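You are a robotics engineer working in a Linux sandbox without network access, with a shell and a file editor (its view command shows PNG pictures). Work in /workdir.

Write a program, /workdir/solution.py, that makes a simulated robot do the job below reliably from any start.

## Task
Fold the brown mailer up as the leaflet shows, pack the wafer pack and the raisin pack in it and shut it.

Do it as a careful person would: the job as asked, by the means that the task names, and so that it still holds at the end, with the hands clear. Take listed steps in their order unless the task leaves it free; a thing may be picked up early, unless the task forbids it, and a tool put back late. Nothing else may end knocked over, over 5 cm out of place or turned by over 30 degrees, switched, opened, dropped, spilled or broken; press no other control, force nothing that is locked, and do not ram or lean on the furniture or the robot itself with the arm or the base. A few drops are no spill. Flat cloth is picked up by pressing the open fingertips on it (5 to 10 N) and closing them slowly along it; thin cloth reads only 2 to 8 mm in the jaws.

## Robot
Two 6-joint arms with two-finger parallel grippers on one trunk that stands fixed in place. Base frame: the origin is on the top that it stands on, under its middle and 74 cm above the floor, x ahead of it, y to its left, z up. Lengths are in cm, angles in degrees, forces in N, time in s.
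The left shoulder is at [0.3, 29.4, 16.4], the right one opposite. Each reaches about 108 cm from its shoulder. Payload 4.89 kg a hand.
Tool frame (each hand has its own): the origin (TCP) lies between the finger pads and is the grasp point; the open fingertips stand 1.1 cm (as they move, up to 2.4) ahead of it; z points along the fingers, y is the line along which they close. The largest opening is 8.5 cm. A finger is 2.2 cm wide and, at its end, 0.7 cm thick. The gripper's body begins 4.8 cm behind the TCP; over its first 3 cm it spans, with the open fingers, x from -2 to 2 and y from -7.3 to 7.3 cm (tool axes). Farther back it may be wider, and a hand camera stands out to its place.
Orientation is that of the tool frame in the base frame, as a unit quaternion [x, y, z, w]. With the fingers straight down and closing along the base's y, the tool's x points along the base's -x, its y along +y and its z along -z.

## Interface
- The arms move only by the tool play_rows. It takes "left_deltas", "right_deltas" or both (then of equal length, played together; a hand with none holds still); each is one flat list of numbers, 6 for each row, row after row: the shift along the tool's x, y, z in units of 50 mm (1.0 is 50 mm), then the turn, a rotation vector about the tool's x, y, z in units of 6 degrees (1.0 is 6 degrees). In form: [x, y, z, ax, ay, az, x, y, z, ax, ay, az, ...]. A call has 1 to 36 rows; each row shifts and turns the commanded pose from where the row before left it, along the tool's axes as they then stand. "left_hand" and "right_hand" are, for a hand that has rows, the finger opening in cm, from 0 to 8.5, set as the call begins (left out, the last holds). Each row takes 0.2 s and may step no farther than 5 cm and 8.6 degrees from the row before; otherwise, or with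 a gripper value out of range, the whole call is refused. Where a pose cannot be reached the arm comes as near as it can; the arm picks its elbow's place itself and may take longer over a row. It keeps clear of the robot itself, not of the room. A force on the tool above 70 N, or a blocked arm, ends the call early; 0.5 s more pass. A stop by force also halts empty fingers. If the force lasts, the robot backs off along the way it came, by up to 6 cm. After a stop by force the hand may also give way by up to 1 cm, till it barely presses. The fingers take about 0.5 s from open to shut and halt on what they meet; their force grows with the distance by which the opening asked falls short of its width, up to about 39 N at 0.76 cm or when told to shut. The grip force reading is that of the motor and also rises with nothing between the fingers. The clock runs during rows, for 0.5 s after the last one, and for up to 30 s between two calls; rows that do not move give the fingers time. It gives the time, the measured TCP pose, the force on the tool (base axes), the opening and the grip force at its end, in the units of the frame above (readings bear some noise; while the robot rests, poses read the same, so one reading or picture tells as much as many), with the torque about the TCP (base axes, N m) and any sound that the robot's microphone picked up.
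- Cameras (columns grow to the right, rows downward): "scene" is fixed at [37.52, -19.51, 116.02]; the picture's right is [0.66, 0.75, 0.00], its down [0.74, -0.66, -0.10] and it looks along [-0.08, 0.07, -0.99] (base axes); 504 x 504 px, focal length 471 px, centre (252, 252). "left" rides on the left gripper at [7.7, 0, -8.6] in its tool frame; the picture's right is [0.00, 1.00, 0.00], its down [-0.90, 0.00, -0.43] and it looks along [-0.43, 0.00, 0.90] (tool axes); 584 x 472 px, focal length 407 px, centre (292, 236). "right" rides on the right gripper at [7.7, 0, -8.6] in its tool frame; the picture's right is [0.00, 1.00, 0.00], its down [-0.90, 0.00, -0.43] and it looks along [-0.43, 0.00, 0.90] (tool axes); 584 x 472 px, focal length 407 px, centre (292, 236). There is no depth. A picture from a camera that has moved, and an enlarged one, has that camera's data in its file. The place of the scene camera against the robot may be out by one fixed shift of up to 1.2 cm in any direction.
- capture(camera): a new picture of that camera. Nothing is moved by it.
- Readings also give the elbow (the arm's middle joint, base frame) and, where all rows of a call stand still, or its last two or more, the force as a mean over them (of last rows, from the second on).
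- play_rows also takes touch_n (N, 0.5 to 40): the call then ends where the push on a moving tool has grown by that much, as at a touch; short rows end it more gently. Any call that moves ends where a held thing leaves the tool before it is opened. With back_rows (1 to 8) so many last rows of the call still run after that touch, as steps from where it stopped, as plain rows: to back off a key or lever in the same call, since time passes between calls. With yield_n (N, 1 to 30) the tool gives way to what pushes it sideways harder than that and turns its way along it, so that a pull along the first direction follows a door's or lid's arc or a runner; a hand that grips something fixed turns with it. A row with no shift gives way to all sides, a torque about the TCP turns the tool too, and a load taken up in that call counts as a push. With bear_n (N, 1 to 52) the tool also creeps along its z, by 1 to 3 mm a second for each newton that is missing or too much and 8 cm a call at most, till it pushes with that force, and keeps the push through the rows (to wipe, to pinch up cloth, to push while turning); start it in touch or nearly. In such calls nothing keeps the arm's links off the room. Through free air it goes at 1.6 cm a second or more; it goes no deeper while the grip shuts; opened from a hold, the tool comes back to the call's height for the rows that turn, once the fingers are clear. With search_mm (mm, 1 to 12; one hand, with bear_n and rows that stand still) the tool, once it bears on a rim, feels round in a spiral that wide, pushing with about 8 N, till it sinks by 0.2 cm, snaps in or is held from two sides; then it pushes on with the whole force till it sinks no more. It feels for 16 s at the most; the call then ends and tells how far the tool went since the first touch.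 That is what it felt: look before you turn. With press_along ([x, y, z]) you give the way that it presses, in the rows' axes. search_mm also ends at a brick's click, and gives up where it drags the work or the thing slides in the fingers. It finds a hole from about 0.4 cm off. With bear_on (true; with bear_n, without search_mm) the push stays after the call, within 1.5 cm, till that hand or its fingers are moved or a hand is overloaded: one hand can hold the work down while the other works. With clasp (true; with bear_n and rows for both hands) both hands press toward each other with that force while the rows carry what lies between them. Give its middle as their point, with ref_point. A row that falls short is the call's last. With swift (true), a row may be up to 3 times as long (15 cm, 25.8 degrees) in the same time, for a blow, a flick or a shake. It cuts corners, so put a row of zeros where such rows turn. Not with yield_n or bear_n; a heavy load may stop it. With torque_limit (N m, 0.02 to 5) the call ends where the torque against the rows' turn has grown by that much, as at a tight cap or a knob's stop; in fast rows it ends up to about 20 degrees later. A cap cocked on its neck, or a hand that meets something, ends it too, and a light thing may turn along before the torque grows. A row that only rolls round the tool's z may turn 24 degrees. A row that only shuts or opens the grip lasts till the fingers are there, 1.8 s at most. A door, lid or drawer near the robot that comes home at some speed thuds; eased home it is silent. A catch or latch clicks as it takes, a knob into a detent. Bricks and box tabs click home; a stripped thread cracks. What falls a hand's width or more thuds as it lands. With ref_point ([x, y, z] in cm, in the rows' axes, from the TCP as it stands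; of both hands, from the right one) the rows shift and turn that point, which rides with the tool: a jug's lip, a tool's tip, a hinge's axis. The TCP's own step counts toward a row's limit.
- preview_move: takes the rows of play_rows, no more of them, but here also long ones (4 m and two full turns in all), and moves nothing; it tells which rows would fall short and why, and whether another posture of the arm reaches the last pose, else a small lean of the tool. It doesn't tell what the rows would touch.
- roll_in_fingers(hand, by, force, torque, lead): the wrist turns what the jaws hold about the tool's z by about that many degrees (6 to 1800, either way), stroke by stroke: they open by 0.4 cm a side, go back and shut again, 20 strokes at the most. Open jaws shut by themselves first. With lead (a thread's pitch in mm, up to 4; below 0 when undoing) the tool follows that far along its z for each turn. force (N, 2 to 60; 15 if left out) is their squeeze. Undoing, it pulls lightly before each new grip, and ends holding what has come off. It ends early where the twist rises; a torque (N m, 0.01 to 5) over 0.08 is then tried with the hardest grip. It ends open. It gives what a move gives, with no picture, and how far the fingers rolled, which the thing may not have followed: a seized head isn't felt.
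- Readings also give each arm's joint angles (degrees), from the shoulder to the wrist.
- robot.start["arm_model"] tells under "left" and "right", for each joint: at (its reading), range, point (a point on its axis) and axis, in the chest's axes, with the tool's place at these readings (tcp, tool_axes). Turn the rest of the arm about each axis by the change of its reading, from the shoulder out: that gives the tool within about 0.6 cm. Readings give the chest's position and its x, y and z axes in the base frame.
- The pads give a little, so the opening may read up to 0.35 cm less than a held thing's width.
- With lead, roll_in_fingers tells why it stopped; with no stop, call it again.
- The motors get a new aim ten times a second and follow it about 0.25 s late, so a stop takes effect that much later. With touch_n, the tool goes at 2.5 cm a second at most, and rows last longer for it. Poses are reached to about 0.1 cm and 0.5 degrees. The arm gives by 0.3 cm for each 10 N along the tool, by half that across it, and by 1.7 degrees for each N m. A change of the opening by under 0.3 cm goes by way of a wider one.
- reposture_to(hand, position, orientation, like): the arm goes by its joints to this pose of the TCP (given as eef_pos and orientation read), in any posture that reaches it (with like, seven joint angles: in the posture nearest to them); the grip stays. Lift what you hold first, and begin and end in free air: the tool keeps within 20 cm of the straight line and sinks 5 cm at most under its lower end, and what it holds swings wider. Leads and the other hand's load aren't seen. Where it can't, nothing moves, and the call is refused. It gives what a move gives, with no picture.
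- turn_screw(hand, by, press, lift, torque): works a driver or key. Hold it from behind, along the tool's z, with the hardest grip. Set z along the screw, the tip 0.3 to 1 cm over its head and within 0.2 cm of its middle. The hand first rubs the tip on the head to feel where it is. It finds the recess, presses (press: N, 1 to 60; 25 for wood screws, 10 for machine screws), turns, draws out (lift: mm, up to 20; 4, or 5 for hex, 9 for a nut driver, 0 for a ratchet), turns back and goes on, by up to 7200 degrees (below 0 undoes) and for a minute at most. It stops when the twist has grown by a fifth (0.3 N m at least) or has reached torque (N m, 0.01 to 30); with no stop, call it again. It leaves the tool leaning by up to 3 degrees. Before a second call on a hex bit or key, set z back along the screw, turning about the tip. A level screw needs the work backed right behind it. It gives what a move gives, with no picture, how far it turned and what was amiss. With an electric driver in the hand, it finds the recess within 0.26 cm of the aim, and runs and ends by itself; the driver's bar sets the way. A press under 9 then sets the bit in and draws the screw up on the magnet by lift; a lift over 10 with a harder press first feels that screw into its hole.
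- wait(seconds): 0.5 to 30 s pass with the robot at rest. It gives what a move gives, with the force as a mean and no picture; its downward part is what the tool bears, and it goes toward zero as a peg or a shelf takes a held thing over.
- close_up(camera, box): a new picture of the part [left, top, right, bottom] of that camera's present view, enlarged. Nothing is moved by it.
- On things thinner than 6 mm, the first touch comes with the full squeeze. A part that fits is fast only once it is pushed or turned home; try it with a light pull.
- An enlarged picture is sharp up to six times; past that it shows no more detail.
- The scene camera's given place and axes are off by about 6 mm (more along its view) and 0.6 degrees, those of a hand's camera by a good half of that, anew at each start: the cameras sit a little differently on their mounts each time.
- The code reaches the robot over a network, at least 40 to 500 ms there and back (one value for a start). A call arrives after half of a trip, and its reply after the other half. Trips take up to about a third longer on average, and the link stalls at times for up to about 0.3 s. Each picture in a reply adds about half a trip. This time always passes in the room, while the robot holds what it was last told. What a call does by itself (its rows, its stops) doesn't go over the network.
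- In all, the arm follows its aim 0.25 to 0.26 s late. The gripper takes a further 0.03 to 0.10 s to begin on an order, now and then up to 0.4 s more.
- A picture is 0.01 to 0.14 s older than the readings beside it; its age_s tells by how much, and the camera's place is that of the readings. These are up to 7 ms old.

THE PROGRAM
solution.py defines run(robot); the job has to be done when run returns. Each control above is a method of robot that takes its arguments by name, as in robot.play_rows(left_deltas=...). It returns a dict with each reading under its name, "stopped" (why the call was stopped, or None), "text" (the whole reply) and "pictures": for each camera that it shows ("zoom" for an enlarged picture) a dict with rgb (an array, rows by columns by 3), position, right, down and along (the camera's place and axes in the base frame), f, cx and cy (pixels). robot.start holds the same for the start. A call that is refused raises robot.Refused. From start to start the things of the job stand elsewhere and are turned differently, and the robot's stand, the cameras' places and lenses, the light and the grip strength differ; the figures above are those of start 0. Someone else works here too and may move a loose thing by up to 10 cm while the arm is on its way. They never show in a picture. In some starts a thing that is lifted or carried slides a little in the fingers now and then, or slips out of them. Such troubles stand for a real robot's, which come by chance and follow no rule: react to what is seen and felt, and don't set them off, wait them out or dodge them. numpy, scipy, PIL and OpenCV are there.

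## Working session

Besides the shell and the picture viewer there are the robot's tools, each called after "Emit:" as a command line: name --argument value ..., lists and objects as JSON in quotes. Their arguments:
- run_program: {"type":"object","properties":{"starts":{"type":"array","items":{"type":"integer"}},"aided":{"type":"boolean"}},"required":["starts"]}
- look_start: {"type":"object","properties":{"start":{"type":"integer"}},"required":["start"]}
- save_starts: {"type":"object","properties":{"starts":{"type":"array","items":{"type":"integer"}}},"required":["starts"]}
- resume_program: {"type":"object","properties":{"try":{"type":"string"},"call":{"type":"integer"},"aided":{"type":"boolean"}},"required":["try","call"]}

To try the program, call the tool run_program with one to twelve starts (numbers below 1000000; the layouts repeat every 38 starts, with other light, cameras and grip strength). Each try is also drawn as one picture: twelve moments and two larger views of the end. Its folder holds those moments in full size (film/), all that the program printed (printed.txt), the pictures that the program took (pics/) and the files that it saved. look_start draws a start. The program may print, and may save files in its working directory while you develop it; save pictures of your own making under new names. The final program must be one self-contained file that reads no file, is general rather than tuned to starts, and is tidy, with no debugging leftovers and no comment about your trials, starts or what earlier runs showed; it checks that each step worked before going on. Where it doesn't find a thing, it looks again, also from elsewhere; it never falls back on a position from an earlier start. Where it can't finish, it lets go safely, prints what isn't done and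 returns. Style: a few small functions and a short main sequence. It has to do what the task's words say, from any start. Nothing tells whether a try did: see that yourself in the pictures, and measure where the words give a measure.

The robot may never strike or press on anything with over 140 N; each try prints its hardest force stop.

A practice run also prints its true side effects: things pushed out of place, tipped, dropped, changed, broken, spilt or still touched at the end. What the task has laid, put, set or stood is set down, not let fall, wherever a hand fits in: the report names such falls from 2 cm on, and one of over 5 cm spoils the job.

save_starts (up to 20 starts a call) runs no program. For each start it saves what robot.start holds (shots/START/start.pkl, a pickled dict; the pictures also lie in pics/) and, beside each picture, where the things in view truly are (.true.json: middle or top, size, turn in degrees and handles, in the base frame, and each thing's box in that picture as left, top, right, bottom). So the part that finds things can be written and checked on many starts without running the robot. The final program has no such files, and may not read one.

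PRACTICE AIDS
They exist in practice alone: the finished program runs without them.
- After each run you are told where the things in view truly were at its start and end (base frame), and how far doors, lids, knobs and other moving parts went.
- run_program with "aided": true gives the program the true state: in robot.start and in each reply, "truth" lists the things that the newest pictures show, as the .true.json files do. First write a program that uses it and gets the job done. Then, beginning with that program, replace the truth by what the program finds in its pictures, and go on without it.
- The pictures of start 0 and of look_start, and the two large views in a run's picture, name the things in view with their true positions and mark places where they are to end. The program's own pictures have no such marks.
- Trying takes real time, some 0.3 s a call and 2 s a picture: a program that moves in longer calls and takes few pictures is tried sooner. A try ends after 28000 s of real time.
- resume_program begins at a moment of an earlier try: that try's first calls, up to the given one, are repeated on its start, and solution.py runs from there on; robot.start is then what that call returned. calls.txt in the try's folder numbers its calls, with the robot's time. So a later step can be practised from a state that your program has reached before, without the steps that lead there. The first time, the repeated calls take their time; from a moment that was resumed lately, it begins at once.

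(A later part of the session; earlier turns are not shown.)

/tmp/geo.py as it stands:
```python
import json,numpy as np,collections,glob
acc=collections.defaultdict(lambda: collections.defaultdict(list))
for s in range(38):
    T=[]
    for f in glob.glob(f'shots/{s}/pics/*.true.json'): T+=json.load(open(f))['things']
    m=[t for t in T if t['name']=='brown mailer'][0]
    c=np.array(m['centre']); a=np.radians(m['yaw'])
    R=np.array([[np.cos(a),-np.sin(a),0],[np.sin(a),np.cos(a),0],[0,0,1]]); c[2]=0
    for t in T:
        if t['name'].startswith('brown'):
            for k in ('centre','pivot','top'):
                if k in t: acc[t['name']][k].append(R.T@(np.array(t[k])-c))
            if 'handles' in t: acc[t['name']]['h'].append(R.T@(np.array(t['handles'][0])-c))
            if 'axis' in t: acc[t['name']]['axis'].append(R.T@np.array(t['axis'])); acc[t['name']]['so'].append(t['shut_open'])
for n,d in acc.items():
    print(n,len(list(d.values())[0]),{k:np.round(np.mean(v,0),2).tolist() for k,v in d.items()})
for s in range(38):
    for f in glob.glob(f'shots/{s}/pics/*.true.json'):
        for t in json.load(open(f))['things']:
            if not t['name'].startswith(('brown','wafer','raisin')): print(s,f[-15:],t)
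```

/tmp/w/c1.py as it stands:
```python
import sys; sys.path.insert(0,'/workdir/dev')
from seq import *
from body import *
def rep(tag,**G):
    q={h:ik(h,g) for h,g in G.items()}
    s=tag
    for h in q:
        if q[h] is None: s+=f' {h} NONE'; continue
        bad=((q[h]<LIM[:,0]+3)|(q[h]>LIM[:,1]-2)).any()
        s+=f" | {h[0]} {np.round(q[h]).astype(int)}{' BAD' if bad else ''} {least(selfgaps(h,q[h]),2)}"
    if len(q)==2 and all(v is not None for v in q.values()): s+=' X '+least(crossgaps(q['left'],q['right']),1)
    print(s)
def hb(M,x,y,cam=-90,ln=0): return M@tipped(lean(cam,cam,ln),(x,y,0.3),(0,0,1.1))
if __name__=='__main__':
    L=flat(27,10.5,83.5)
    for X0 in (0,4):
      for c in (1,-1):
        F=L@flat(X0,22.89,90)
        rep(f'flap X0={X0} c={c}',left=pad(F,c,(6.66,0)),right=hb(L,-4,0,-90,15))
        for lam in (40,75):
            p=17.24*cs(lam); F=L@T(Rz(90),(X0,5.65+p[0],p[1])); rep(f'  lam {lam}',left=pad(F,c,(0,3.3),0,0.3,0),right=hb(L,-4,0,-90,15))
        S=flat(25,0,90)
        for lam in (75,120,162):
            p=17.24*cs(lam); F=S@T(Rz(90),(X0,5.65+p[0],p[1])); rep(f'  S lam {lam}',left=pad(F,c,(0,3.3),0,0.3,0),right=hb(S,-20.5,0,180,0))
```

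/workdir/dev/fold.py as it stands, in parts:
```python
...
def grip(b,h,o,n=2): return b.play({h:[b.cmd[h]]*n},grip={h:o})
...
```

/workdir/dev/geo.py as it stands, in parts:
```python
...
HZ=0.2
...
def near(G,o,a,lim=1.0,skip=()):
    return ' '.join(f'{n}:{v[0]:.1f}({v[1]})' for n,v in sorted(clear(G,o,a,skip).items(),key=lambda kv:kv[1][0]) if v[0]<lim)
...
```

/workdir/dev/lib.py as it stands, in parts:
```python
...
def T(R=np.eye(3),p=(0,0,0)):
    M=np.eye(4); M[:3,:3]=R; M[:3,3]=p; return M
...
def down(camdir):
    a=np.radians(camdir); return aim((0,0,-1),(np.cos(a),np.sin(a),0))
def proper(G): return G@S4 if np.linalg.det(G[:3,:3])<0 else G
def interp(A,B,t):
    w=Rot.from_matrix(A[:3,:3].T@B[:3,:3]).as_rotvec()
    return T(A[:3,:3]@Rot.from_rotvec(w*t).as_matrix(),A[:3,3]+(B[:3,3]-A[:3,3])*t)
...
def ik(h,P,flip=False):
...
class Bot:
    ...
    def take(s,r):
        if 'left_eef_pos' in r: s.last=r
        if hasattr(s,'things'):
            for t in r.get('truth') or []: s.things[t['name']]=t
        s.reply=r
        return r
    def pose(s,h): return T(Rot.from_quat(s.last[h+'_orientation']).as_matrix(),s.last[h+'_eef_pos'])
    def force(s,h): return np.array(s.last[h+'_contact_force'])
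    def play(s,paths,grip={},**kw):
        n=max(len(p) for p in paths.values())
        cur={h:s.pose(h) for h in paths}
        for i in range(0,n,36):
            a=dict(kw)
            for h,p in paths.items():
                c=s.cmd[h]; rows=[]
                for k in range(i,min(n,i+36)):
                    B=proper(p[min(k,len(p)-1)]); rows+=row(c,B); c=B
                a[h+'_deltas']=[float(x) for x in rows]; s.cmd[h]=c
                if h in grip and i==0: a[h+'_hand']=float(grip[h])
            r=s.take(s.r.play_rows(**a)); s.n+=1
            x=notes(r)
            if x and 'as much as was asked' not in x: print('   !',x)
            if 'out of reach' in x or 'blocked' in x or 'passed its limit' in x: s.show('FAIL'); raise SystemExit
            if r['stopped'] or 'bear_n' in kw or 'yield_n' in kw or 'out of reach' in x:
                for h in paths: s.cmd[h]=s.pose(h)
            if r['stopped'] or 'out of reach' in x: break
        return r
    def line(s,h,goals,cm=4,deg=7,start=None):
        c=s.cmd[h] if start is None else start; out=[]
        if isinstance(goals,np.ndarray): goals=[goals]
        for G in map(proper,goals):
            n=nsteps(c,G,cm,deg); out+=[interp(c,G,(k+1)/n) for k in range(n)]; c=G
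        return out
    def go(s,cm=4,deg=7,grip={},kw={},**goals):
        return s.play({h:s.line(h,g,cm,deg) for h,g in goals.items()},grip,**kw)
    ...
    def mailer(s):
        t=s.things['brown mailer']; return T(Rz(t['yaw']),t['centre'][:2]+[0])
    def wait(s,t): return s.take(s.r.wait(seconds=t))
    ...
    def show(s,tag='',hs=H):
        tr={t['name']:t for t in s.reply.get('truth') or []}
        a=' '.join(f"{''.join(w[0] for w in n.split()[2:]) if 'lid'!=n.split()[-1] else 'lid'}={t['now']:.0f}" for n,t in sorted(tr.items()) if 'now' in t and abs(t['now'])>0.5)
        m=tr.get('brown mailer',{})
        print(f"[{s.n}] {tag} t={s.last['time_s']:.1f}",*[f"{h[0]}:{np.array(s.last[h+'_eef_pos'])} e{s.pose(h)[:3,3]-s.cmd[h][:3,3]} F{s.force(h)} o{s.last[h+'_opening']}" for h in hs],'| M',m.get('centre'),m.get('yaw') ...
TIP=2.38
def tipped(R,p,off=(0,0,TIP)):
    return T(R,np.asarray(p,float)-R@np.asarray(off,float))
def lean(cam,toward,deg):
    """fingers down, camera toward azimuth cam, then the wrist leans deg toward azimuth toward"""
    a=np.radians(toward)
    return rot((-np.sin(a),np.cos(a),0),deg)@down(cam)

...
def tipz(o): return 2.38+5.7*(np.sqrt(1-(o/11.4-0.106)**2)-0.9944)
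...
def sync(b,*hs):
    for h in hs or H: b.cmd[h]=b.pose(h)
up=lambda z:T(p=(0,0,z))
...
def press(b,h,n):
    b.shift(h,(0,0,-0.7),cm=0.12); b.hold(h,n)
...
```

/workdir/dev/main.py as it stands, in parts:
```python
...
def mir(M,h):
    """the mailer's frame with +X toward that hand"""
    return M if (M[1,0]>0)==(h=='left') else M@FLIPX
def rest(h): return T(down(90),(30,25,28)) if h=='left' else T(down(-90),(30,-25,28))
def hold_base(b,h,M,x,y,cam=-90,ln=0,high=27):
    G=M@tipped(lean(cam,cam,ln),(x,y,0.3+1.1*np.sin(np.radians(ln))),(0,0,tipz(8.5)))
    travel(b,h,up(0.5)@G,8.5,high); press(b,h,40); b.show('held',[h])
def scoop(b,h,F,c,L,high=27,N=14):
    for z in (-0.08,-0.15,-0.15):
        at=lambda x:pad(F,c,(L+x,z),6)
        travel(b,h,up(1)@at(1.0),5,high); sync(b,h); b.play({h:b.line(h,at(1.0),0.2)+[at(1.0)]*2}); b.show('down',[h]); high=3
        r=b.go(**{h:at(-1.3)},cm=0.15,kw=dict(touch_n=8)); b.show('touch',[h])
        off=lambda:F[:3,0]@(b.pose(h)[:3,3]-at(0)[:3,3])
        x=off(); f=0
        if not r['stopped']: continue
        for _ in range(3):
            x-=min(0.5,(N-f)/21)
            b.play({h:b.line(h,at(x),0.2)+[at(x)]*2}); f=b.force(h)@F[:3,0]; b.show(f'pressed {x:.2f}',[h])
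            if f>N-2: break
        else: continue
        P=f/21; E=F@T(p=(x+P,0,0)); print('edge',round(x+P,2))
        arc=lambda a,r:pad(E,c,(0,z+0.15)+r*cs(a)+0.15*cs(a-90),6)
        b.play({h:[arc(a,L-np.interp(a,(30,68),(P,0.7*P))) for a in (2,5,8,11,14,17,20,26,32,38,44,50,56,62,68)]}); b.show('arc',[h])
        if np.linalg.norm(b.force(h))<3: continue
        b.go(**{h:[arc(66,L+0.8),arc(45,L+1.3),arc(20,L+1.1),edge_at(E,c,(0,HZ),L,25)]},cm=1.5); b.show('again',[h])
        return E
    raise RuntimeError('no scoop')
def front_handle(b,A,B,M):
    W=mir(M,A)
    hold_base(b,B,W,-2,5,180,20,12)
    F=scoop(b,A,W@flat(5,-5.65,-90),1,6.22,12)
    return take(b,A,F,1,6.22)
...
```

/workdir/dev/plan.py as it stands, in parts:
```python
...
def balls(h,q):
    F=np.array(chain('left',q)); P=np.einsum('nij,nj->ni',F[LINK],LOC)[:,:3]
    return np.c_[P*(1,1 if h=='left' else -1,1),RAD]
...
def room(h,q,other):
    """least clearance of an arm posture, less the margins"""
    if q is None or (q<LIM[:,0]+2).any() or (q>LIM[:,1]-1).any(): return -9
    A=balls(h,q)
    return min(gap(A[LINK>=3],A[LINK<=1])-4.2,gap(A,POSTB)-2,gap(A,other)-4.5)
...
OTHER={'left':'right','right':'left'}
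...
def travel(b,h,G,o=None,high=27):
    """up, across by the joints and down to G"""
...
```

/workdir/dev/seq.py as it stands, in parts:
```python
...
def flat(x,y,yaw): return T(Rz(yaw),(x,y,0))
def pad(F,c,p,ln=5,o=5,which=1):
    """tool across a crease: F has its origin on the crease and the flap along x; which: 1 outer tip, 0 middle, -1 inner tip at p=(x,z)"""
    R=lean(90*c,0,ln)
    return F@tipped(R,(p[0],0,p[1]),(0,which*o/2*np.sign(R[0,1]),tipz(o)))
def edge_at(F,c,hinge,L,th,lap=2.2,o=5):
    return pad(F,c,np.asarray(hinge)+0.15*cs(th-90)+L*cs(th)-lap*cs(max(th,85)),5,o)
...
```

```bash
cd /workdir; python - <<'EOF'
s=open('dev/lib.py').read()
s=s.replace("""                c=s.cmd[h]; rows=[]
""","""                c=cur[h]=s.cmd[h]; rows=[]
""")
s=s.replace("""            if r['stopped'] or 'bear_n' in kw""","""            if r['stopped'] and 'as much as was asked' in x:
                for h in paths:
                    d=s.cmd[h][:3,3]-cur[h][:3,3]; s.cmd[h]=interp(cur[h],s.cmd[h],(s.pose(h)[:3,3]-cur[h][:3,3])@d/(d@d))
            elif r['stopped'] or 'bear_n' in kw""")
s=s.replace("""e{s.pose(h)[:3,3]-s.cmd[h][:3,3]}""","""e{s.pose(h)[:3,3]-s.cmd[h][:3,3]}{np.degrees(Rot.from_matrix(s.pose(h)[:3,:3].T@s.cmd[h][:3,:3]).magnitude()):.1f}""")
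open('dev/lib.py','w').write(s)
s=open('dev/main.py').read()
i=s.index("def front_handle")
s=s[:i]+'''def take(b,h,F,c,L,over=()):
    b.go(**{h:[edge_at(F,c,(0,HZ),L,a) for a in (37,50,62,74,85,*over)]},cm=1.2); b.show('up',[h])
    G=pad(F,c,(0,HZ+L-2.6),0,0.3,0)
    b.go(**{h:[edge_at(F,c,(0,HZ),L,a) for a in (*over[-2::-1],85,62)]+[G]},cm=1.5); b.show('centred',[h]); grip(b,h,0,3); b.show('pinched',[h])
    assert b.last[h+'_opening']>0.1
    return G
def front_wall(b,A,B,M):
    W=mir(M,A)
    hold_base(b,B,W,-4,6,180,20,12)
    F=scoop(b,A,W@flat(6,-5.65,-90),1,6.22,12)
    return take(b,A,F,1,6.22,(100,115,128,138))
def back_wall(b,A,B,L):
    W=mir(L,A)
    hold_base(b,B,W,-3,-2.5,-90,12,15)
    F=scoop(b,A,W@flat(-3,22.89,90),-1,5.66,15); G=take(b,A,F,-1,5.66)
    bend_back(b,A,W,G)
def bend_back(b,A,W,G):
    K=lambda w,l:T(p=W[:3,:3]@(0,*(6.28*cs(w)+10.96*cs(l)-(17.24,0))))@G
    for k in ((10,10),(20,20),(35,35),(55,55),(75,75),(100,100),(80,80),(60,60),(44,36),(52,30),(62,28),(75,30),(90,36),(105,46),(122,58),(138,70),(120,58),(100,48),(80,42)):
        b.go(cm=1.5,**{A:K(*k)}); b.show(f'{k}',[A])
    grip(b,A,8.5,3); b.show('free')
def hold_front(b,h,M):
    W=mir(M,OTHER[h]); G=lambda z:W@tipped(lean(180,180,10),(-6.3,-5.65,z))
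    travel(b,h,G(0.9),5,27); grip(b,h,0,3); b.show('front pinched',[h])
    return G(0.9)
def opening(b):
    M=b.mailer(); A,B='left','right'
    for h in H: travel(b,h,rest(h))
    G=front_wall(b,A,B,M); travel(b,B,T(down(-90),(25,-12,15)),high=15)
    L=flat(27,16,87); b.go(cm=1.5,deg=4,**{A:L@np.linalg.inv(b.mailer())@G}); b.show('at L')
    grip(b,A,5); travel(b,A,up(14)@pad(mir(L,A)@flat(-3,22.89,90),-1,(6.66,0),6),high=15); b.show('let go')
    back_wall(b,A,B,b.mailer())
    travel(b,A,T(down(90),(22,28,30)))
    G=hold_front(b,B,b.mailer()); S=flat(24.5,-4,90)
    b.go(cm=1.5,deg=4,**{B:S@np.linalg.inv(b.mailer())@G}); press(b,B,35); b.show('at S')
'''
s=s.replace("travel(b,h,up(1)@at(1.0),5,high); sync(b,h);","travel(b,h,up(1)@at(1.0),5,high);")
open('dev/main.py','w').write(s)
EOF
cat > solution.py <<'EOF'
import sys; sys.path.insert(0,'/workdir/dev')
from main import *
def run(robot):
    b=Bot(robot); b.show('start'); opening(b)
EOF
cat > /tmp/w/c9.py <<'EOF'
from c1 import *
from main import *
import geo
def rm(**G):
    q={h:ik(h,proper(g)) for h,g in G.items()}
    return [round(room(h,q[h],balls(OTHER[h],q[OTHER[h]])),1) for h in H]
M=flat(29.7,-0.6,94); hbb=lambda M,x,y,cam,ln:M@tipped(lean(cam,cam,ln),(x,y,0.3+1.1*np.sin(np.radians(ln))),(0,0,tipz(8.5)))
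for a in (25,85,138): print(rm(left=edge_at(M@flat(6,-5.65,-90),1,(0,HZ),6.22,a),right=hbb(M,-4,6,180,20)))
L=flat(27,16,87); G=pad(L@flat(-3,22.89,90),-1,(0,HZ+5.66-2.6),0,0.3,0)
for w,l in ((0,0),(55,55),(100,100),(44,36),(138,70)):
    K=T(p=L[:3,:3]@(0,*(6.28*cs(w)+10.96*cs(l)-(17.24,0))))@G
    print(w,l,rm(left=K,right=hbb(L,-3,-2.5,-90,12)),geo.near(hbb(np.eye(4),-3,-2.5,-90,12),8.5,{'fw':80,'bw':w,'lid':l-w,'tf':90-l},2))
print(rm(left=T(down(90),(22,28,30)),right=L@tipped(lean(180,180,10),(-6.3,-5.65,0.9))))
EOF
cd /tmp/w; python c9.py
```

```text
[np.float64(5.5), np.float64(5.5)]
[np.float64(4.2), np.float64(4.2)]
[np.float64(2.8), np.float64(2.8)]
0 0 [np.float64(4.0), np.float64(8.8)] base:-0.0(pad+) table:0.3(pad+) fw:0.8(palm) lfe:0.8(knuckle+) low:0.9(back+)
55 55 [np.float64(4.5), np.float64(4.5)] base:-0.0(pad+) table:0.3(pad+) fw:0.8(palm) lfe:0.8(knuckle+) low:0.9(back+)
100 100 [np.float64(-4.9), np.float64(-4.9)] base:-0.0(pad+) table:0.3(pad+) fw:0.8(palm) lfe:0.8(knuckle+) low:0.9(back+)
44 36 [np.float64(7.6), np.float64(7.8)] base:-0.0(pad+) table:0.3(pad+) fw:0.8(palm) lfe:0.8(knuckle+) low:0.9(back+)
138 70 [np.float64(-4.1), np.float64(-4.1)] base:-0.0(pad+) table:0.3(pad+) fw:0.8(palm) lfe:0.8(knuckle+) low:0.9(back+) lid:1.6(block)
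[np.float64(8.6), np.float64(11.5)]
```

```bash
cd /workdir; sed -i 's/hold_base(b,B,W,-3,-2.5,-90,12,15)/hold_base(b,B,W,-4,-0.5,-90,25,15)/; s/(75,75),(100,100),(80,80),(60,60),(44,36),(52,30),(62,28),(75,30),(90,36),(105,46),(122,58),(138,70),(120,58),(100,48),(80,42)/(75,75),(92,92),(75,75),(55,55),(41,33),(49,27),(60,25),(75,28),(90,35),(105,44),(122,53),(138,62),(120,53),(100,45),(80,38)/' dev/main.py; cd /tmp/w; sed -i 's/(100,100),(44,36),(138,70)/(92,92),(44,36),(138,62)/; s/-3,-2.5,-90,12/-4,-0.5,-90,25/g' c9.py; python c9.py
```

```text
[np.float64(5.5), np.float64(5.5)]
[np.float64(4.2), np.float64(4.2)]
[np.float64(2.8), np.float64(2.8)]
0 0 [np.float64(4.0), np.float64(9.5)] base:-0.0(pad+) low:0.2(pad+) table:0.3(pad+) fw:1.2(palm) lfe:1.2(palm)
55 55 [np.float64(7.4), np.float64(7.4)] base:-0.0(pad+) low:0.2(pad+) table:0.3(pad+) fw:1.2(palm) lfe:1.2(palm)
92 92 [np.float64(-0.4), np.float64(-0.4)] base:-0.0(pad+) low:0.2(pad+) table:0.3(pad+) fw:1.2(palm) lfe:1.2(palm)
44 36 [np.float64(7.6), np.float64(9.5)] base:-0.0(pad+) low:0.2(pad+) table:0.3(pad+) fw:1.2(palm) lfe:1.2(palm)
138 62 [np.float64(-0.1), np.float64(-0.1)] base:-0.0(pad+) low:0.2(pad+) table:0.3(pad+) fw:1.2(palm) lfe:1.2(palm) bw:1.4(knuckle+) lid:1.5(knuckle-) llw:1.5(knuckle+) lbe:1.6(knuckle+)
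[np.float64(8.6), np.float64(11.5)]
```

```bash
cd /workdir; sed -i 's/(92,92)/(88,88)/; s/(41,33),(49,27)/(39,31),(47,25)/; s/(122,53),(138,62),(120,53)/(122,51),(138,58),(120,51)/' dev/main.py
```

```text
(no output)
```

Emit:
run_program --starts '[5]' --aided true

```text
start 5: the program crashed; ended at 107 s after 56 calls; force stops 0; side effects: mailer is still touched; mailer flap is still touched; picture: runs/057_start5/film.png
truly, at the start (base frame, cm): brown mailer middle [29.7, -0.6, 0.2], turned 94.0 degrees; wafer pack middle [29.3, -33.9, 0.9], turned 156.0 degrees; brown mailer inside top [29.3, -0.7, 0.3], turned 94.0 degrees; raisin pack middle [23.6, 42.6, 0.9], turned -154.0 degrees; brown mailer right front ear middle [37.5, 11.4, 0.2], turned to -0.0 degrees (shut 90.0, open 0.0); brown mailer right inner wall middle [28.3, 18.7, 0.2], turned to 0.0 degrees (shut 90.0, open 0.0); brown mailer right wall top middle [28.6, 15.3, 0.2], turned to 0.0 degrees (shut 90.0, open 0.0); brown mailer left front ear middle [39.1, -11.5, 0.2], turned to -0.0 degrees (shut 90.0, open 0.0); brown mailer right outer wall middle [28.8, 11.8, 0.2], turned to -0.0 degrees (shut 90.0, open 0.0); brown mailer front wall middle [38.4, 0.0, 0.2], turned to 0.0 degrees (shut 90.0, open 0.0); brown mailer left inner wall middle [31.0, -20.0, 0.2], turned to 0.0 degrees (shut 90.0, open 0.0); brown mailer left wall top middle [30.8, -16.6, 0.2], turned to 0.0 degrees (shut 90.0, open 0.0); brown mailer left outer wall middle [30.6, -13.1, 0.2], turned to -0.0 degrees (shut 90.0, open 0.0); brown mailer right back ear middle [20.2, 10.2, 0.2], turned to 0.0 degrees (shut 90.0, open 0.0)
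truly, at the end (base frame, cm): brown mailer middle [27.1, 16.1, 0.2], turned 88.0 degrees; wafer pack middle [29.3, -33.9, 0.9], turned 156.0 degrees; raisin pack middle [23.6, 42.6, 0.9], turned -154.0 degrees; brown mailer tuck flap middle [1.5, 17.2, 0.8], turned to 12.7 degrees (shut 90.0, open 0.0); brown mailer front wall middle [34.1, 15.9, 3.0], turned to 65.2 degrees (shut 90.0, open 0.0); brown mailer left outer wall middle [26.6, 3.6, 0.2], turned to 0.1 degrees (shut 90.0, open 0.0); brown mailer lid middle [9.7, 16.8, 0.2], turned to -0.2 degrees (shut 90.0, open 0.0); brown mailer left front ear middle [33.6, 4.4, 2.9], turned to 0.0 degrees (shut 90.0, open 0.0); brown mailer back wall middle [18.3, 16.5, 0.2], turned to 0.1 degrees (shut 90.0, open 0.0); brown mailer left lid wing middle [9.2, 6.3, 0.2], turned to 0.3 degrees (shut 90.0, open 0.0); brown mailer left wall top middle [26.5, 0.2, 0.2], turned to -0.0 degrees (shut 90.0, open 0.0); brown mailer left back ear middle [18.0, 5.0, 0.2], turned to 0.2 degrees (shut 90.0, open 0.0); brown mailer left inner wall middle [26.4, -3.3, 0.2], turned to -0.0 degrees (shut 90.0, open 0.0); brown mailer right lid wing middle [10.1, 27.4, 0.2], turned to 0.3 degrees (shut 90.0, open 0.0); brown mailer right outer wall middle [27.6, 28.6, 0.2], turned to 0.1 degrees (shut 90.0, open 0.0); brown mailer right front ear middle [34.5, 27.4, 2.9], turned to -0.0 degrees (shut 90.0, open 0.0)
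truly, parts that move: brown mailer right front ear turns from 90 (shut) to 0 (open) degrees: -0 at the start, -0 to -0 on the way, -0 at the end; brown mailer right inner wall turns from 90 (shut) to 0 (open) degrees: 0 at the start, 0 to 0 on the way, 0 at the end; brown mailer right wall top turns from 90 (shut) to 0 (open) degrees: 0 at the start, 0 to 0 on the way, 0 at the end; brown mailer left front ear turns from 90 (shut) to 0 (open) degrees: -0 at the start, -0 to -0 on the way, 0 at the end; brown mailer right outer wall turns from 90 (shut) to 0 (open) degrees: -0 at the start, -0 to 0.4 on the way, 0.1 at the end; brown mailer front wall turns from 90 (shut) to 0 (open) degrees: 0 at the start, 0 to 129.7 on the way, 65.2 at the end; brown mailer left inner wall turns from 90 (shut) to 0 (open) degrees: 0 at the start, 0 to 0 on the way, -0 at the end; brown mailer left wall top turns from 90 (shut) to 0 (open) degrees: 0 at the start, 0 to 0 on the way, -0 at the end
.02 | M [26.7, 16.1, 0.2] 88.0 0 fw=65
[42] pressed -0.59 t=82.6 l:[ 0.55 14.11  2.34] e[-0.27  0.21  0.08]1.0 F[-9.9  1.7  1.6] o5.13 | M [26.8, 16.1, 0.2] 88.0 0 fw=65
[43] pressed -0.78 t=83.8 l:[ 0.65 14.09  2.3 ] e[-0.36  0.2   0.04]1.2 F[-12.2   2.7   1.9] o5.19 | M [26.9, 16.1, 0.2] 88.0 0 fw=65
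edge -0.19
[44] arc t=87.4 l:[ 3.97 13.96  7.25] e[-0.    0.17  0.03]0.5 F[-0.5 -0.5 -1.3] o4.97 | M [27.1, 16.1, 0.2] 88.0 0 fw=65 tf=16
[46] down t=90.7 l:[-0.81 13.95  2.4 ] e[-0.04 -0.    0.21]0.5 F[-0.3  2.   6.2] o5.01 | M [27.1, 16.1, 0.2] 88.0 0 fw=65 tf=10
[47] touch t=92.6 l:[-0.09 13.88  2.39] e[-0.   -0.05  0.2 ]0.4 F[ 1.8 -0.3  3.6] o5.01 | M [27.1, 16.1, 0.2] 88.0 0 fw=65 tf=12
[48] pressed -0.18 t=94.2 l:[ 0.26 13.81  2.34] e[-0.15 -0.1   0.15]0.8 F[-5.   0.9  8.7] o5.1 | M [27.1, 16.1, 0.2] 88.0 0 fw=65 tf=12
[49] pressed -0.61 t=95.9 l:[ 0.67 13.86  2.36] e[-0.17 -0.04  0.17]0.7 F[-4.1 -0.8  7.6] o5.1 | M [27.1, 16.1, 0.2] 88.0 0 fw=65 tf=12
[50] pressed -1.08 t=97.5 l:[ 1.   13.83  2.35] e[-0.31 -0.05  0.16]0.7 F[-6.6  1.4  7.2] o5.1 | M [27.1, 16.1, 0.2] 88.0 0 fw=65 tf=12
[52] down t=100.5 l:[-0.56 13.99  2.36] e[0.21 0.04 0.17]0.5 F[-1.7  4.4 12.6] o5.08 | M [27.1, 16.1, 0.2] 88.0 0 fw=65 tf=10
[53] touch t=102.0 l:[-0.34 13.95  2.41] e[0.   0.01 0.22]0.1 F[-1.1 -0.2  1.7] o4.97 | M [27.1, 16.1, 0.2] 88.0 0 fw=65 tf=11
[54] pressed 0.07 t=103.6 l:[ 0.15 13.94  2.41] e[-0.01  0.02  0.22]0.1 F[-0.1  0.8  1.2] o4.97 | M [27.1, 16.1, 0.2] 88.0 0 fw=65 tf=12
[55] pressed -0.43 t=105.2 l:[ 0.61 13.87  2.4 ] e[-0.05 -0.03  0.21]0.1 F[ 0.4 -0.8  0.2] o4.97 | M [27.1, 16.1, 0.2] 88.0 0 fw=65 tf=12
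[56] pressed -0.93 t=106.9 l:[ 1.   13.87  2.43] e[-0.16 -0.02  0.24]0.3 F[-5.7 -1.3  1.3] o5.05 | M [27.1, 16.1, 0.2] 88.0 0 fw=65 tf=13
Traceback (most recent call last):
  File "solution.py", line 4, in run
    b=Bot(robot); b.show('start'); opening(b)
                                   ~~~~~~~^^^
  File "/workdir/dev/main.py", line 62, in opening
    back_wall(b,A,B,b.mailer())
    ~~~~~~~~~^^^^^^^^^^^^^^^^^^
  File "/workdir/dev/main.py", line 45, in back_wall
    F=scoop(b,A,W@flat(-3,22.89,90),-1,5.66,15); G=take(b,A,F,-1,5.66)
  File "/workdir/dev/main.py", line 30, in scoop
    raise RuntimeError('no scoop')
RuntimeError: no scoop
```

```bash
cd /workdir; head -34 runs/057_start5/printed.txt | cut -c1-200
```

```text
[0] start t=0.0 l:[50.04 25.37 28.55] e[0. 0. 0.]0.0 F[ 0.8 -0.3  0. ] o8.52 r:[ 63.72 -23.61  25.31] e[0. 0. 0.]0.0 F[ 0.9  0.7 -0.1] o8.5 | M [29.7, -0.6, 0.2] 94.0 0 
[6] held t=12.8 r:[24.07 -5.38  1.58] e[0. 0. 0.]0.0 F[-6.6 -3.  38. ] o8.57 | M [29.7, -0.6, 0.2] 94.0 0 
[8] down t=17.4 l:[39.81  6.07  2.22] e[-0.05 -0.05 -0.04]0.2 F[ 0.1  0.4 -0.2] o5.06 | M [29.7, -0.6, 0.2] 94.0 0 
[9] touch t=19.2 l:[39.52  6.01  2.34] e[ 0.01 -0.09  0.08]0.3 F[ 1.5 -0.1  0.8] o5.04 | M [29.7, -0.6, 0.2] 94.0 0 
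[10] pressed 0.16 t=20.8 l:[39.42  6.    2.3 ] e[ 0.41 -0.07  0.04]0.9 F[11.8  1.7 -1. ] o5.19 | M [29.7, -0.6, 0.2] 94.0 0 
[11] pressed 0.05 t=22.1 l:[39.38  6.01  2.29] e[ 0.47 -0.05  0.03]1.0 F[15.   1.3 -1.6] o5.25 | M [29.7, -0.6, 0.2] 94.0 0 
edge 0.77
[12] arc t=25.7 l:[35.73  5.81  7.57] e[ 0.03 -0.02 -0.08]0.3 F[-0.4 -0.2 -0.3] o5.01 | M [29.7, -0.6, 0.2] 94.0 0 
[14] down t=28.9 l:[39.79  6.04  2.18] e[-0.07 -0.08 -0.01]0.4 F[-0.1 -0.7 -0.5] o5.01 | M [29.7, -0.6, 0.2] 94.0 0 
[15] touch t=30.4 l:[39.74  6.05  2.27] e[ 0.   -0.07  0.08]0.3 F[ 1.4 -1.2  0.7] o5.01 | M [29.7, -0.6, 0.2] 94.0 0 
[16] pressed 0.38 t=32.0 l:[39.5   6.04  2.29] e[ 0.26 -0.04  0.1 ]0.5 F[ 9.8  1.6 -2.5] o5.16 | M [29.7, -0.6, 0.2] 94.0 0 
[17] pressed 0.18 t=33.2 l:[38.98  6.02  2.4 ] e[-0.06 -0.05  0.21]0.2 F[1.6 0.3 2.2] o5.1 | M [29.7, -0.6, 0.2] 94.0 0 
[18] pressed -0.32 t=34.9 l:[38.72  6.07  2.36] e[0.18 0.04 0.17]0.4 F[8.2 0.1 0.1] o5.16 | M [29.7, -0.6, 0.2] 94.0 0 
[20] down t=37.9 l:[39.7   5.99  2.28] e[-0.16 -0.13  0.09]0.3 F[1.3 0.1 6.2] o5.05 | M [29.7, -0.6, 0.2] 94.0 0 
[21] touch t=39.7 l:[39.56  5.99  2.35] e[ 0.01 -0.11  0.16]0.5 F[1.6 1.2 3.6] o5.05 | M [29.7, -0.6, 0.2] 94.0 0 
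[22] pressed 0.19 t=41.3 l:[39.3   5.98  2.33] e[ 0.25 -0.09  0.14]0.3 F[ 8.9 -0.5  4.8] o5.16 | M [29.7, -0.6, 0.2] 94.0 0 
[23] pressed -0.05 t=42.8 l:[38.89  5.97  2.37] e[ 0.08 -0.08  0.18]0.2 F[2.7 0.7 5.5] o5.1 | M [29.7, -0.6, 0.2] 94.0 0 
[24] pressed -0.55 t=44.4 l:[38.68  5.96  2.33] e[ 0.37 -0.06  0.14]0.4 F[12.2  1.1  4.5] o5.23 | M [29.7, -0.6, 0.2] 94.0 0 
edge 0.03
[25] arc t=48.0 l:[35.19  5.75  7.96] e[ 0.19 -0.04  0.29]0.4 F[7.  1.7 7.2] o5.15 | M [29.6, -0.6, 0.2] 95.0 0 fw=62
[26] again t=50.2 l:[37.93  5.84  2.71] e[-0.21 -0.16 -0.09]0.6 F[0.3 0.4 0. ] o5.03 | M [29.6, -0.6, 0.2] 95.0 0 fw=28
[27] up t=53.5 l:[29.8   5.33  5.57] e[ 0.03 -0.09  0.27]0.1 F[3.5 0.7 5. ] o5.09 | M [29.6, -0.6, 0.2] 95.0 0 fw=130
[28] centred t=55.5 l:[34.81  5.68  6.05] e[-0.14 -0.1  -0.16]0.4 F[ 0.4  0.6 -0.5] o5.03 | M [29.6, -0.6, 0.2] 95.0 0 fw=67
[29] pinched t=57.1 l:[34.87  5.7   6.1 ] e[-0.08 -0.08 -0.11]0.9 F[-1.4 -0.1  1.5] o0.32 | M [29.6, -0.6, 0.2] 95.0 0 fw=89
[32] at L t=62.5 l:[32.87 21.45  6.19] e[-0.2  -0.13 -0.02]0.8 F[0.8 0.5 0.5] o0.27 r:[ 24.93 -11.85  14.78] e[-0.07  0.15 -0.22]0.2 F[ 0.7  0.4 -0.8] o8.54 | M [26.9, 15.9, 0.2] 87.0 0 fw=89
[35] let go t=67.4 l:[-0.67 14.23 16.21] e[-0.27 -0.2  -0.13]0.4 F[ 0.7 -0.8  0.8] o4.96 r:[ 24.93 -11.85  14.78] e[-0.07  0.15 -0.22]0.2 F[ 0.7  0.7 -0.6] o8.54 | M [26.6, 16.0, 0.2] 88.0 0 
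[38] held t=74.8 r:[27.43 11.97  1.65] e[0. 0. 0.]0.0 F[-8.6 -5.5 38.5] o8.56 | M [26.7, 16.0, 0.2] 88.0 0 fw=65
[40] down t=78.3 l:[-0.7  14.1   2.41] e[0.07 0.15 0.15]0.2 F[1.  0.6 4.1] o4.96 | M [26.7, 16.1, 0.2] 88.0 0 fw=65
[41] touch t=81.0 l:[ 0.32 14.05  2.36] e[0.   0.13 0.1 ]0.7 F[-3.  -0.5  1.4] o5.02 | M [26.7, 16.1, 0.2] 88.0 0 fw=65
[42] pressed -0.59 t=82.6 l:[ 0.55 14.11  2.34] e[-0.27  0.21  0.08]1.0 F[-9.9  1.7  1.6] o5.13 | M [26.8, 16.1, 0.2] 88.0 0 fw=65
[43] pressed -0.78 t=83.8 l:[ 0.65 14.09  2.3 ] e[-0.36  0.2   0.04]1.2 F[-12.2   2.7   1.9] o5.19 | M [26.9, 16.1, 0.2] 88.0 0 fw=65
edge -0.19
[44] arc t=87.4 l:[ 3.97 13.96  7.25] e[-0.    0.17  0.03]0.5 F[-0.5 -0.5 -1.3] o4.97 | M [27.1, 16.1, 0.2] 88.0 0 fw=65 tf=16
[46] down t=90.7 l:[-0.81 13.95  2.4 ] e[-0.04 -0.    0.21]0.5 F[-0.3  2.   6.2] o5.01 | M [27.1, 16.1, 0.2] 88.0 0 fw=65 tf=10
```

```bash
cd /workdir; python - <<'EOF'
s=open('dev/main.py').read()
i=s.index("def scoop"); j=s.index("def take")
s=s[:i]+'''def land(b,h,at,high):
    """sets the fingertip on the table just beyond the card's edge"""
    x=0.45; travel(b,h,at(x,1.3),5,high)
    for _ in range(6):
        b.go(**{h:at(x,0.7)}); r=b.go(**{h:at(x,-0.3)},cm=0.12,kw=dict(touch_n=3))
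        z=b.pose(h)[2,3]-at(x,0)[2,3]; b.show(f'landed {x:.2f} {z:.2f} {bool(r["stopped"])}',[h])
        if r['stopped'] and z<0.18: return x,z
        b.go(**{h:at(x,0.7)}); x+=0.35 if r['stopped'] else -0.3
    raise RuntimeError('no edge')
def scoop(b,h,F,c,L,high=27,N=16):
    for _ in range(3):
        at=lambda x,z:pad(F,c,(L+x,z),6)
        x,z=land(b,h,at,high); high=1; f=0
        b.go(**{h:at(x,z-0.06)}); b.go(**{h:at(x-1.6,z-0.06)},cm=0.15,kw=dict(touch_n=8)); b.show('touch',[h])
        x=F[:3,0]@(b.cmd[h][:3,3]-at(0,0)[:3,3])
        for _ in range(5):
            x-=min(0.5,(N+1-f)/21)
            b.play({h:b.line(h,at(x,z-0.06),0.2)+[at(x,z-0.06)]*2}); f=b.force(h)@F[:3,0]; b.show(f'pressed {x:.2f}',[h])
            if f>N-1.5 or b.pose(h)[2,3]-at(0,z)[2,3]>0.2: break
        if f<N-1.5: continue
        P=f/21; F=F@T(p=(x+P,0,0)); print('edge',round(x+P,2))
        arc=lambda a,r:pad(F,c,(0,z+0.12)+r*cs(a)+0.12*cs(a-90),6)
        b.play({h:[arc(a,L-np.interp(a,(0,10,30,68),(P,P+0.12,P+0.12,0.7*P))) for a in (2,5,8,11,14,17,20,26,32,38,44,50,56,62,68)]}); b.show('arc',[h])
        held=np.linalg.norm(b.force(h))>3
        b.go(**{h:[arc(66,L+0.8),arc(45,L+1.3),arc(20,L+1.1)]+[edge_at(F,c,(0,HZ),L,25)]*int(held)},cm=1.5); b.show('again',[h])
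        if held: return F
    raise RuntimeError('no scoop')
'''+s[j:]
s=s.replace("(100,115,128,138))","(100,115,130,144))").replace("""b.show('up',[h])""","""b.show('up',[h])
    if over: b.wait(3); b.show('waited',[h])""")
s=s.replace("""b.show(f'{k}',[A])
""","""b.show(f'{k}',[A])
        if k[0]==138: b.wait(3)
""")
open('dev/main.py','w').write(s)
EOF
```

```text
(no output)
```

Emit:
run_program --starts '[5]' --aided true

```text
start 5: the program ran to its end; ended at 125 s after 69 calls; force stops 0; side effects: mailer front is still touched; picture: runs/058_start5/film.png
truly, at the start (base frame, cm): brown mailer middle [29.7, -0.6, 0.2], turned 94.0 degrees; wafer pack middle [29.3, -33.9, 0.9], turned 156.0 degrees; brown mailer inside top [29.3, -0.7, 0.3], turned 94.0 degrees; raisin pack middle [23.6, 42.6, 0.9], turned -154.0 degrees; brown mailer right front ear middle [37.5, 11.4, 0.2], turned to -0.0 degrees (shut 90.0, open 0.0); brown mailer right inner wall middle [28.3, 18.7, 0.2], turned to 0.0 degrees (shut 90.0, open 0.0); brown mailer right wall top middle [28.6, 15.3, 0.2], turned to 0.0 degrees (shut 90.0, open 0.0); brown mailer left front ear middle [39.1, -11.5, 0.2], turned to -0.0 degrees (shut 90.0, open 0.0); brown mailer right outer wall middle [28.8, 11.8, 0.2], turned to -0.0 degrees (shut 90.0, open 0.0); brown mailer front wall middle [38.4, 0.0, 0.2], turned to 0.0 degrees (shut 90.0, open 0.0); brown mailer left inner wall middle [31.0, -20.0, 0.2], turned to 0.0 degrees (shut 90.0, open 0.0); brown mailer left wall top middle [30.8, -16.6, 0.2], turned to 0.0 degrees (shut 90.0, open 0.0); brown mailer left outer wall middle [30.6, -13.1, 0.2], turned to -0.0 degrees (shut 90.0, open 0.0); brown mailer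 right back ear middle [20.2, 10.2, 0.2], turned to 0.0 degrees (shut 90.0, open 0.0)
truly, at the end (base frame, cm): brown mailer middle [24.6, -4.0, 0.2], turned 90.0 degrees; wafer pack middle [29.3, -33.9, 0.9], turned 156.0 degrees; brown mailer inside top [24.2, -4.0, 0.3], turned 90.0 degrees; raisin pack middle [23.6, 42.6, 0.9], turned -154.0 degrees; brown mailer left front ear middle [30.2, -15.5, 3.2], turned to 0.0 degrees (shut 90.0, open 0.0); brown mailer front wall middle [30.3, -4.0, 3.3], turned to 89.7 degrees (shut 90.0, open 0.0); brown mailer left outer wall middle [24.6, -16.5, 0.2], turned to 0.3 degrees (shut 90.0, open 0.0); brown mailer left inner wall middle [24.6, -23.4, 0.2], turned to -0.0 degrees (shut 90.0, open 0.0); brown mailer left back ear middle [16.4, -15.5, 1.8], turned to 0.2 degrees (shut 90.0, open 0.0); brown mailer back wall middle [16.3, -4.0, 1.9], turned to 32.5 degrees (shut 90.0, open 0.0); brown mailer right front ear middle [30.3, 7.5, 3.2], turned to -0.0 degrees (shut 90.0, open 0.0); brown mailer left lid wing middle [12.1, -14.5, 8.9], turned to 0.3 degrees (shut 90.0, open 0.0); brown mailer lid middle [12.1, -4.0, 8.8], turned to 41.0 degrees (shut 90.0, open 0.0); brown mailer right outer wall middle [24.6, 8.5, 0.2], turned to 0.1 degrees (shut 90.0, open 0.0); brown mailer right back ear middle [16.4, 7.5, 1.8], turned to 0.3 degrees (shut 90.0, open 0.0); brown mailer right wall top middle [24.6, 12.0, 0.2], turned to 0.0 degrees (shut 90.0, open 0.0)
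truly, parts that move: brown mailer right front ear turns from 90 (shut) to 0 (open) degrees: -0 at the start, -0 to -0 on the way, -0 at the end; brown mailer right inner wall turns from 90 (shut) to 0 (open) degrees: 0 at the start, 0 to 0 on the way, -0 at the end; brown mailer right wall top turns from 90 (shut) to 0 (open) degrees: 0 at the start, 0 to 0 on the way, 0 at the end; brown mailer left front ear turns from 90 (shut) to 0 (open) degrees: -0 at the start, -0 to -0 on the way, 0 at the end; brown mailer right outer wall turns from 90 (shut) to 0 (open) degrees: -0 at the start, -0 to 0.4 on the way, 0.1 at the end; brown mailer front wall turns from 90 (shut) to 0 (open) degrees: 0 at the start, 0 to 129.1 on the way, 89.7 at the end; brown mailer left inner wall turns from 90 (shut) to 0 (open) degrees: 0 at the start, 0 to 0 on the way, -0 at the end; brown mailer left wall top turns from 90 (shut) to 0 (open) degrees: 0 at the start, 0 to 0 on the way, -0 at the end
] o0.3 | M [27.4, 16.2, 0.2] 87.0 0 bw=82 fw=73 lid=8 tf=1
[46] (75, 75) t=89.3 l:[16.93 13.6  22.31] e[ 0.12 -0.03  0.  ]0.1 F[-1.6 -4.2  0.2] o0.3 | M [27.4, 16.2, 0.2] 87.0 0 bw=70 fw=73 lid=6 tf=14
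[47] (55, 55) t=90.7 l:[11.53 13.88 19.76] e[ 0.14 -0.03 -0.02]0.3 F[ 1.4 -1.3 -3.6] o0.3 | M [27.4, 16.2, 0.2] 87.0 0 bw=52 fw=73 lid=4 tf=34
[48] (39, 31) t=92.3 l:[ 7.2  14.09 15.26] e[ 0.19 -0.05  0.01]0.2 F[-0.2  2.9 -1.6] o0.3 | M [27.4, 16.2, 0.2] 87.0 0 bw=32 fw=73 lid=3 tf=55
[49] (47, 25) t=93.2 l:[ 7.09 14.1  14.91] e[ 0.02 -0.04  0.03]0.5 F[-4.9  2.6  4.3] o0.3 | M [27.4, 16.2, 0.2] 87.0 0 bw=30 fw=73 lid=3 tf=57
[50] (60, 25) t=94.0 l:[ 7.95 14.05 15.94] e[-0.26 -0.03  0.22]1.4 F[-11.3   3.    9.2] o0.29 | M [27.4, 16.2, 0.2] 87.0 0 bw=34 fw=73 lid=4 tf=55
[51] (75, 28) t=95.0 l:[ 9.89 13.95 17.22] e[-0.08 -0.04  0.35]1.2 F[-6.9 -1.7  7.8] o0.29 | M [27.4, 16.2, 0.2] 87.0 0 bw=22 fw=73 lid=34 tf=36
[52] (90, 35) t=96.0 l:[12.26 13.82 18.37] e[-0.04 -0.05  0.15]0.7 F[-4.1  0.2  4.9] o0.28 | M [27.4, 16.2, 0.2] 87.0 0 bw=21 fw=73 lid=49 tf=21
[53] (105, 44) t=97.1 l:[14.99 13.7  19.42] e[-0.02 -0.02  0.09]0.5 F[-3.1  1.7  5.9] o0.28 | M [27.4, 16.2, 0.2] 87.0 0 bw=26 fw=73 lid=58 tf=7
[54] (122, 51) t=98.1 l:[17.67 13.58 19.62] e[-0.03 -0.    0.12]0.4 F[-2.9 -1.1  4.7] o0.28 | M [27.4, 16.2, 0.2] 87.0 0 bw=29 fw=73 lid=69 tf=-7
[55] (138, 58) t=99.1 l:[20.18 13.46 19.3 ] e[0.06 0.   0.15]0.4 F[ 0.3 -1.7  3.6] o0.28 | M [27.4, 16.2, 0.2] 87.0 0 bw=31 fw=73 lid=79 tf=-20
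[56] (120, 51) t=103.8 l:[17.47 13.59 19.69] e[-0.04 -0.    0.08]0.3 F[-1.7  0.3  2.1] o0.28 | M [27.4, 16.2, 0.2] 87.0 0 bw=29 fw=73 lid=68 tf=-7
[57] (100, 45) t=104.8 l:[14.61 13.74 19.68] e[-0.   -0.01  0.09]0.1 F[ 0.7  1.4 -0.5] o0.28 | M [27.4, 16.2, 0.2] 87.0 0 bw=29 fw=73 lid=53 tf=8
[58] (80, 38) t=106.0 l:[11.71 13.88 18.59] e[ 0.16 -0.03  0.  ]0.2 F[-0.1 -2.  -0.4] o0.28 | M [27.4, 16.2, 0.2] 87.0 0 bw=26 fw=73 lid=42 tf=22
[59] free t=107.6 l:[11.66 13.87 18.48] e[ 0.11 -0.04 -0.11]0.1 F[-0.2 -0.7 -0.9] o8.52 r:[28.29 12.31  1.61] e[ 0.41  0.1  -0.05]0.4 F[ 0.3 -2.4 39.1] o8.61 | M [27.4, 16.2, 0.2] 87.0 0 bw=27 fw=73 lid=42 tf=6
[64] front pinched t=118.1 r:[32.66  9.    3.29] e[-0.03 -0.2   0.05]0.2 F[0.1 0.4 0.5] o0.29 | M [27.4, 16.1, 0.2] 87.0 0 bw=33 fw=90 lid=41 tf=5
[67] at S t=125.0 l:[21.7  27.9  29.69] e[-0.3  -0.1  -0.31]0.3 F[-0.4 -0.8  0.1] o8.52 r:[ 30.24 -10.81   3.2 ] e[0. 0. 0.]0.0 F[-7.2 -3.8 34.2] o0.29 | M [24.6, -4.0, 0.2] 90.0 0 bw=32 fw=90 lid=41
```

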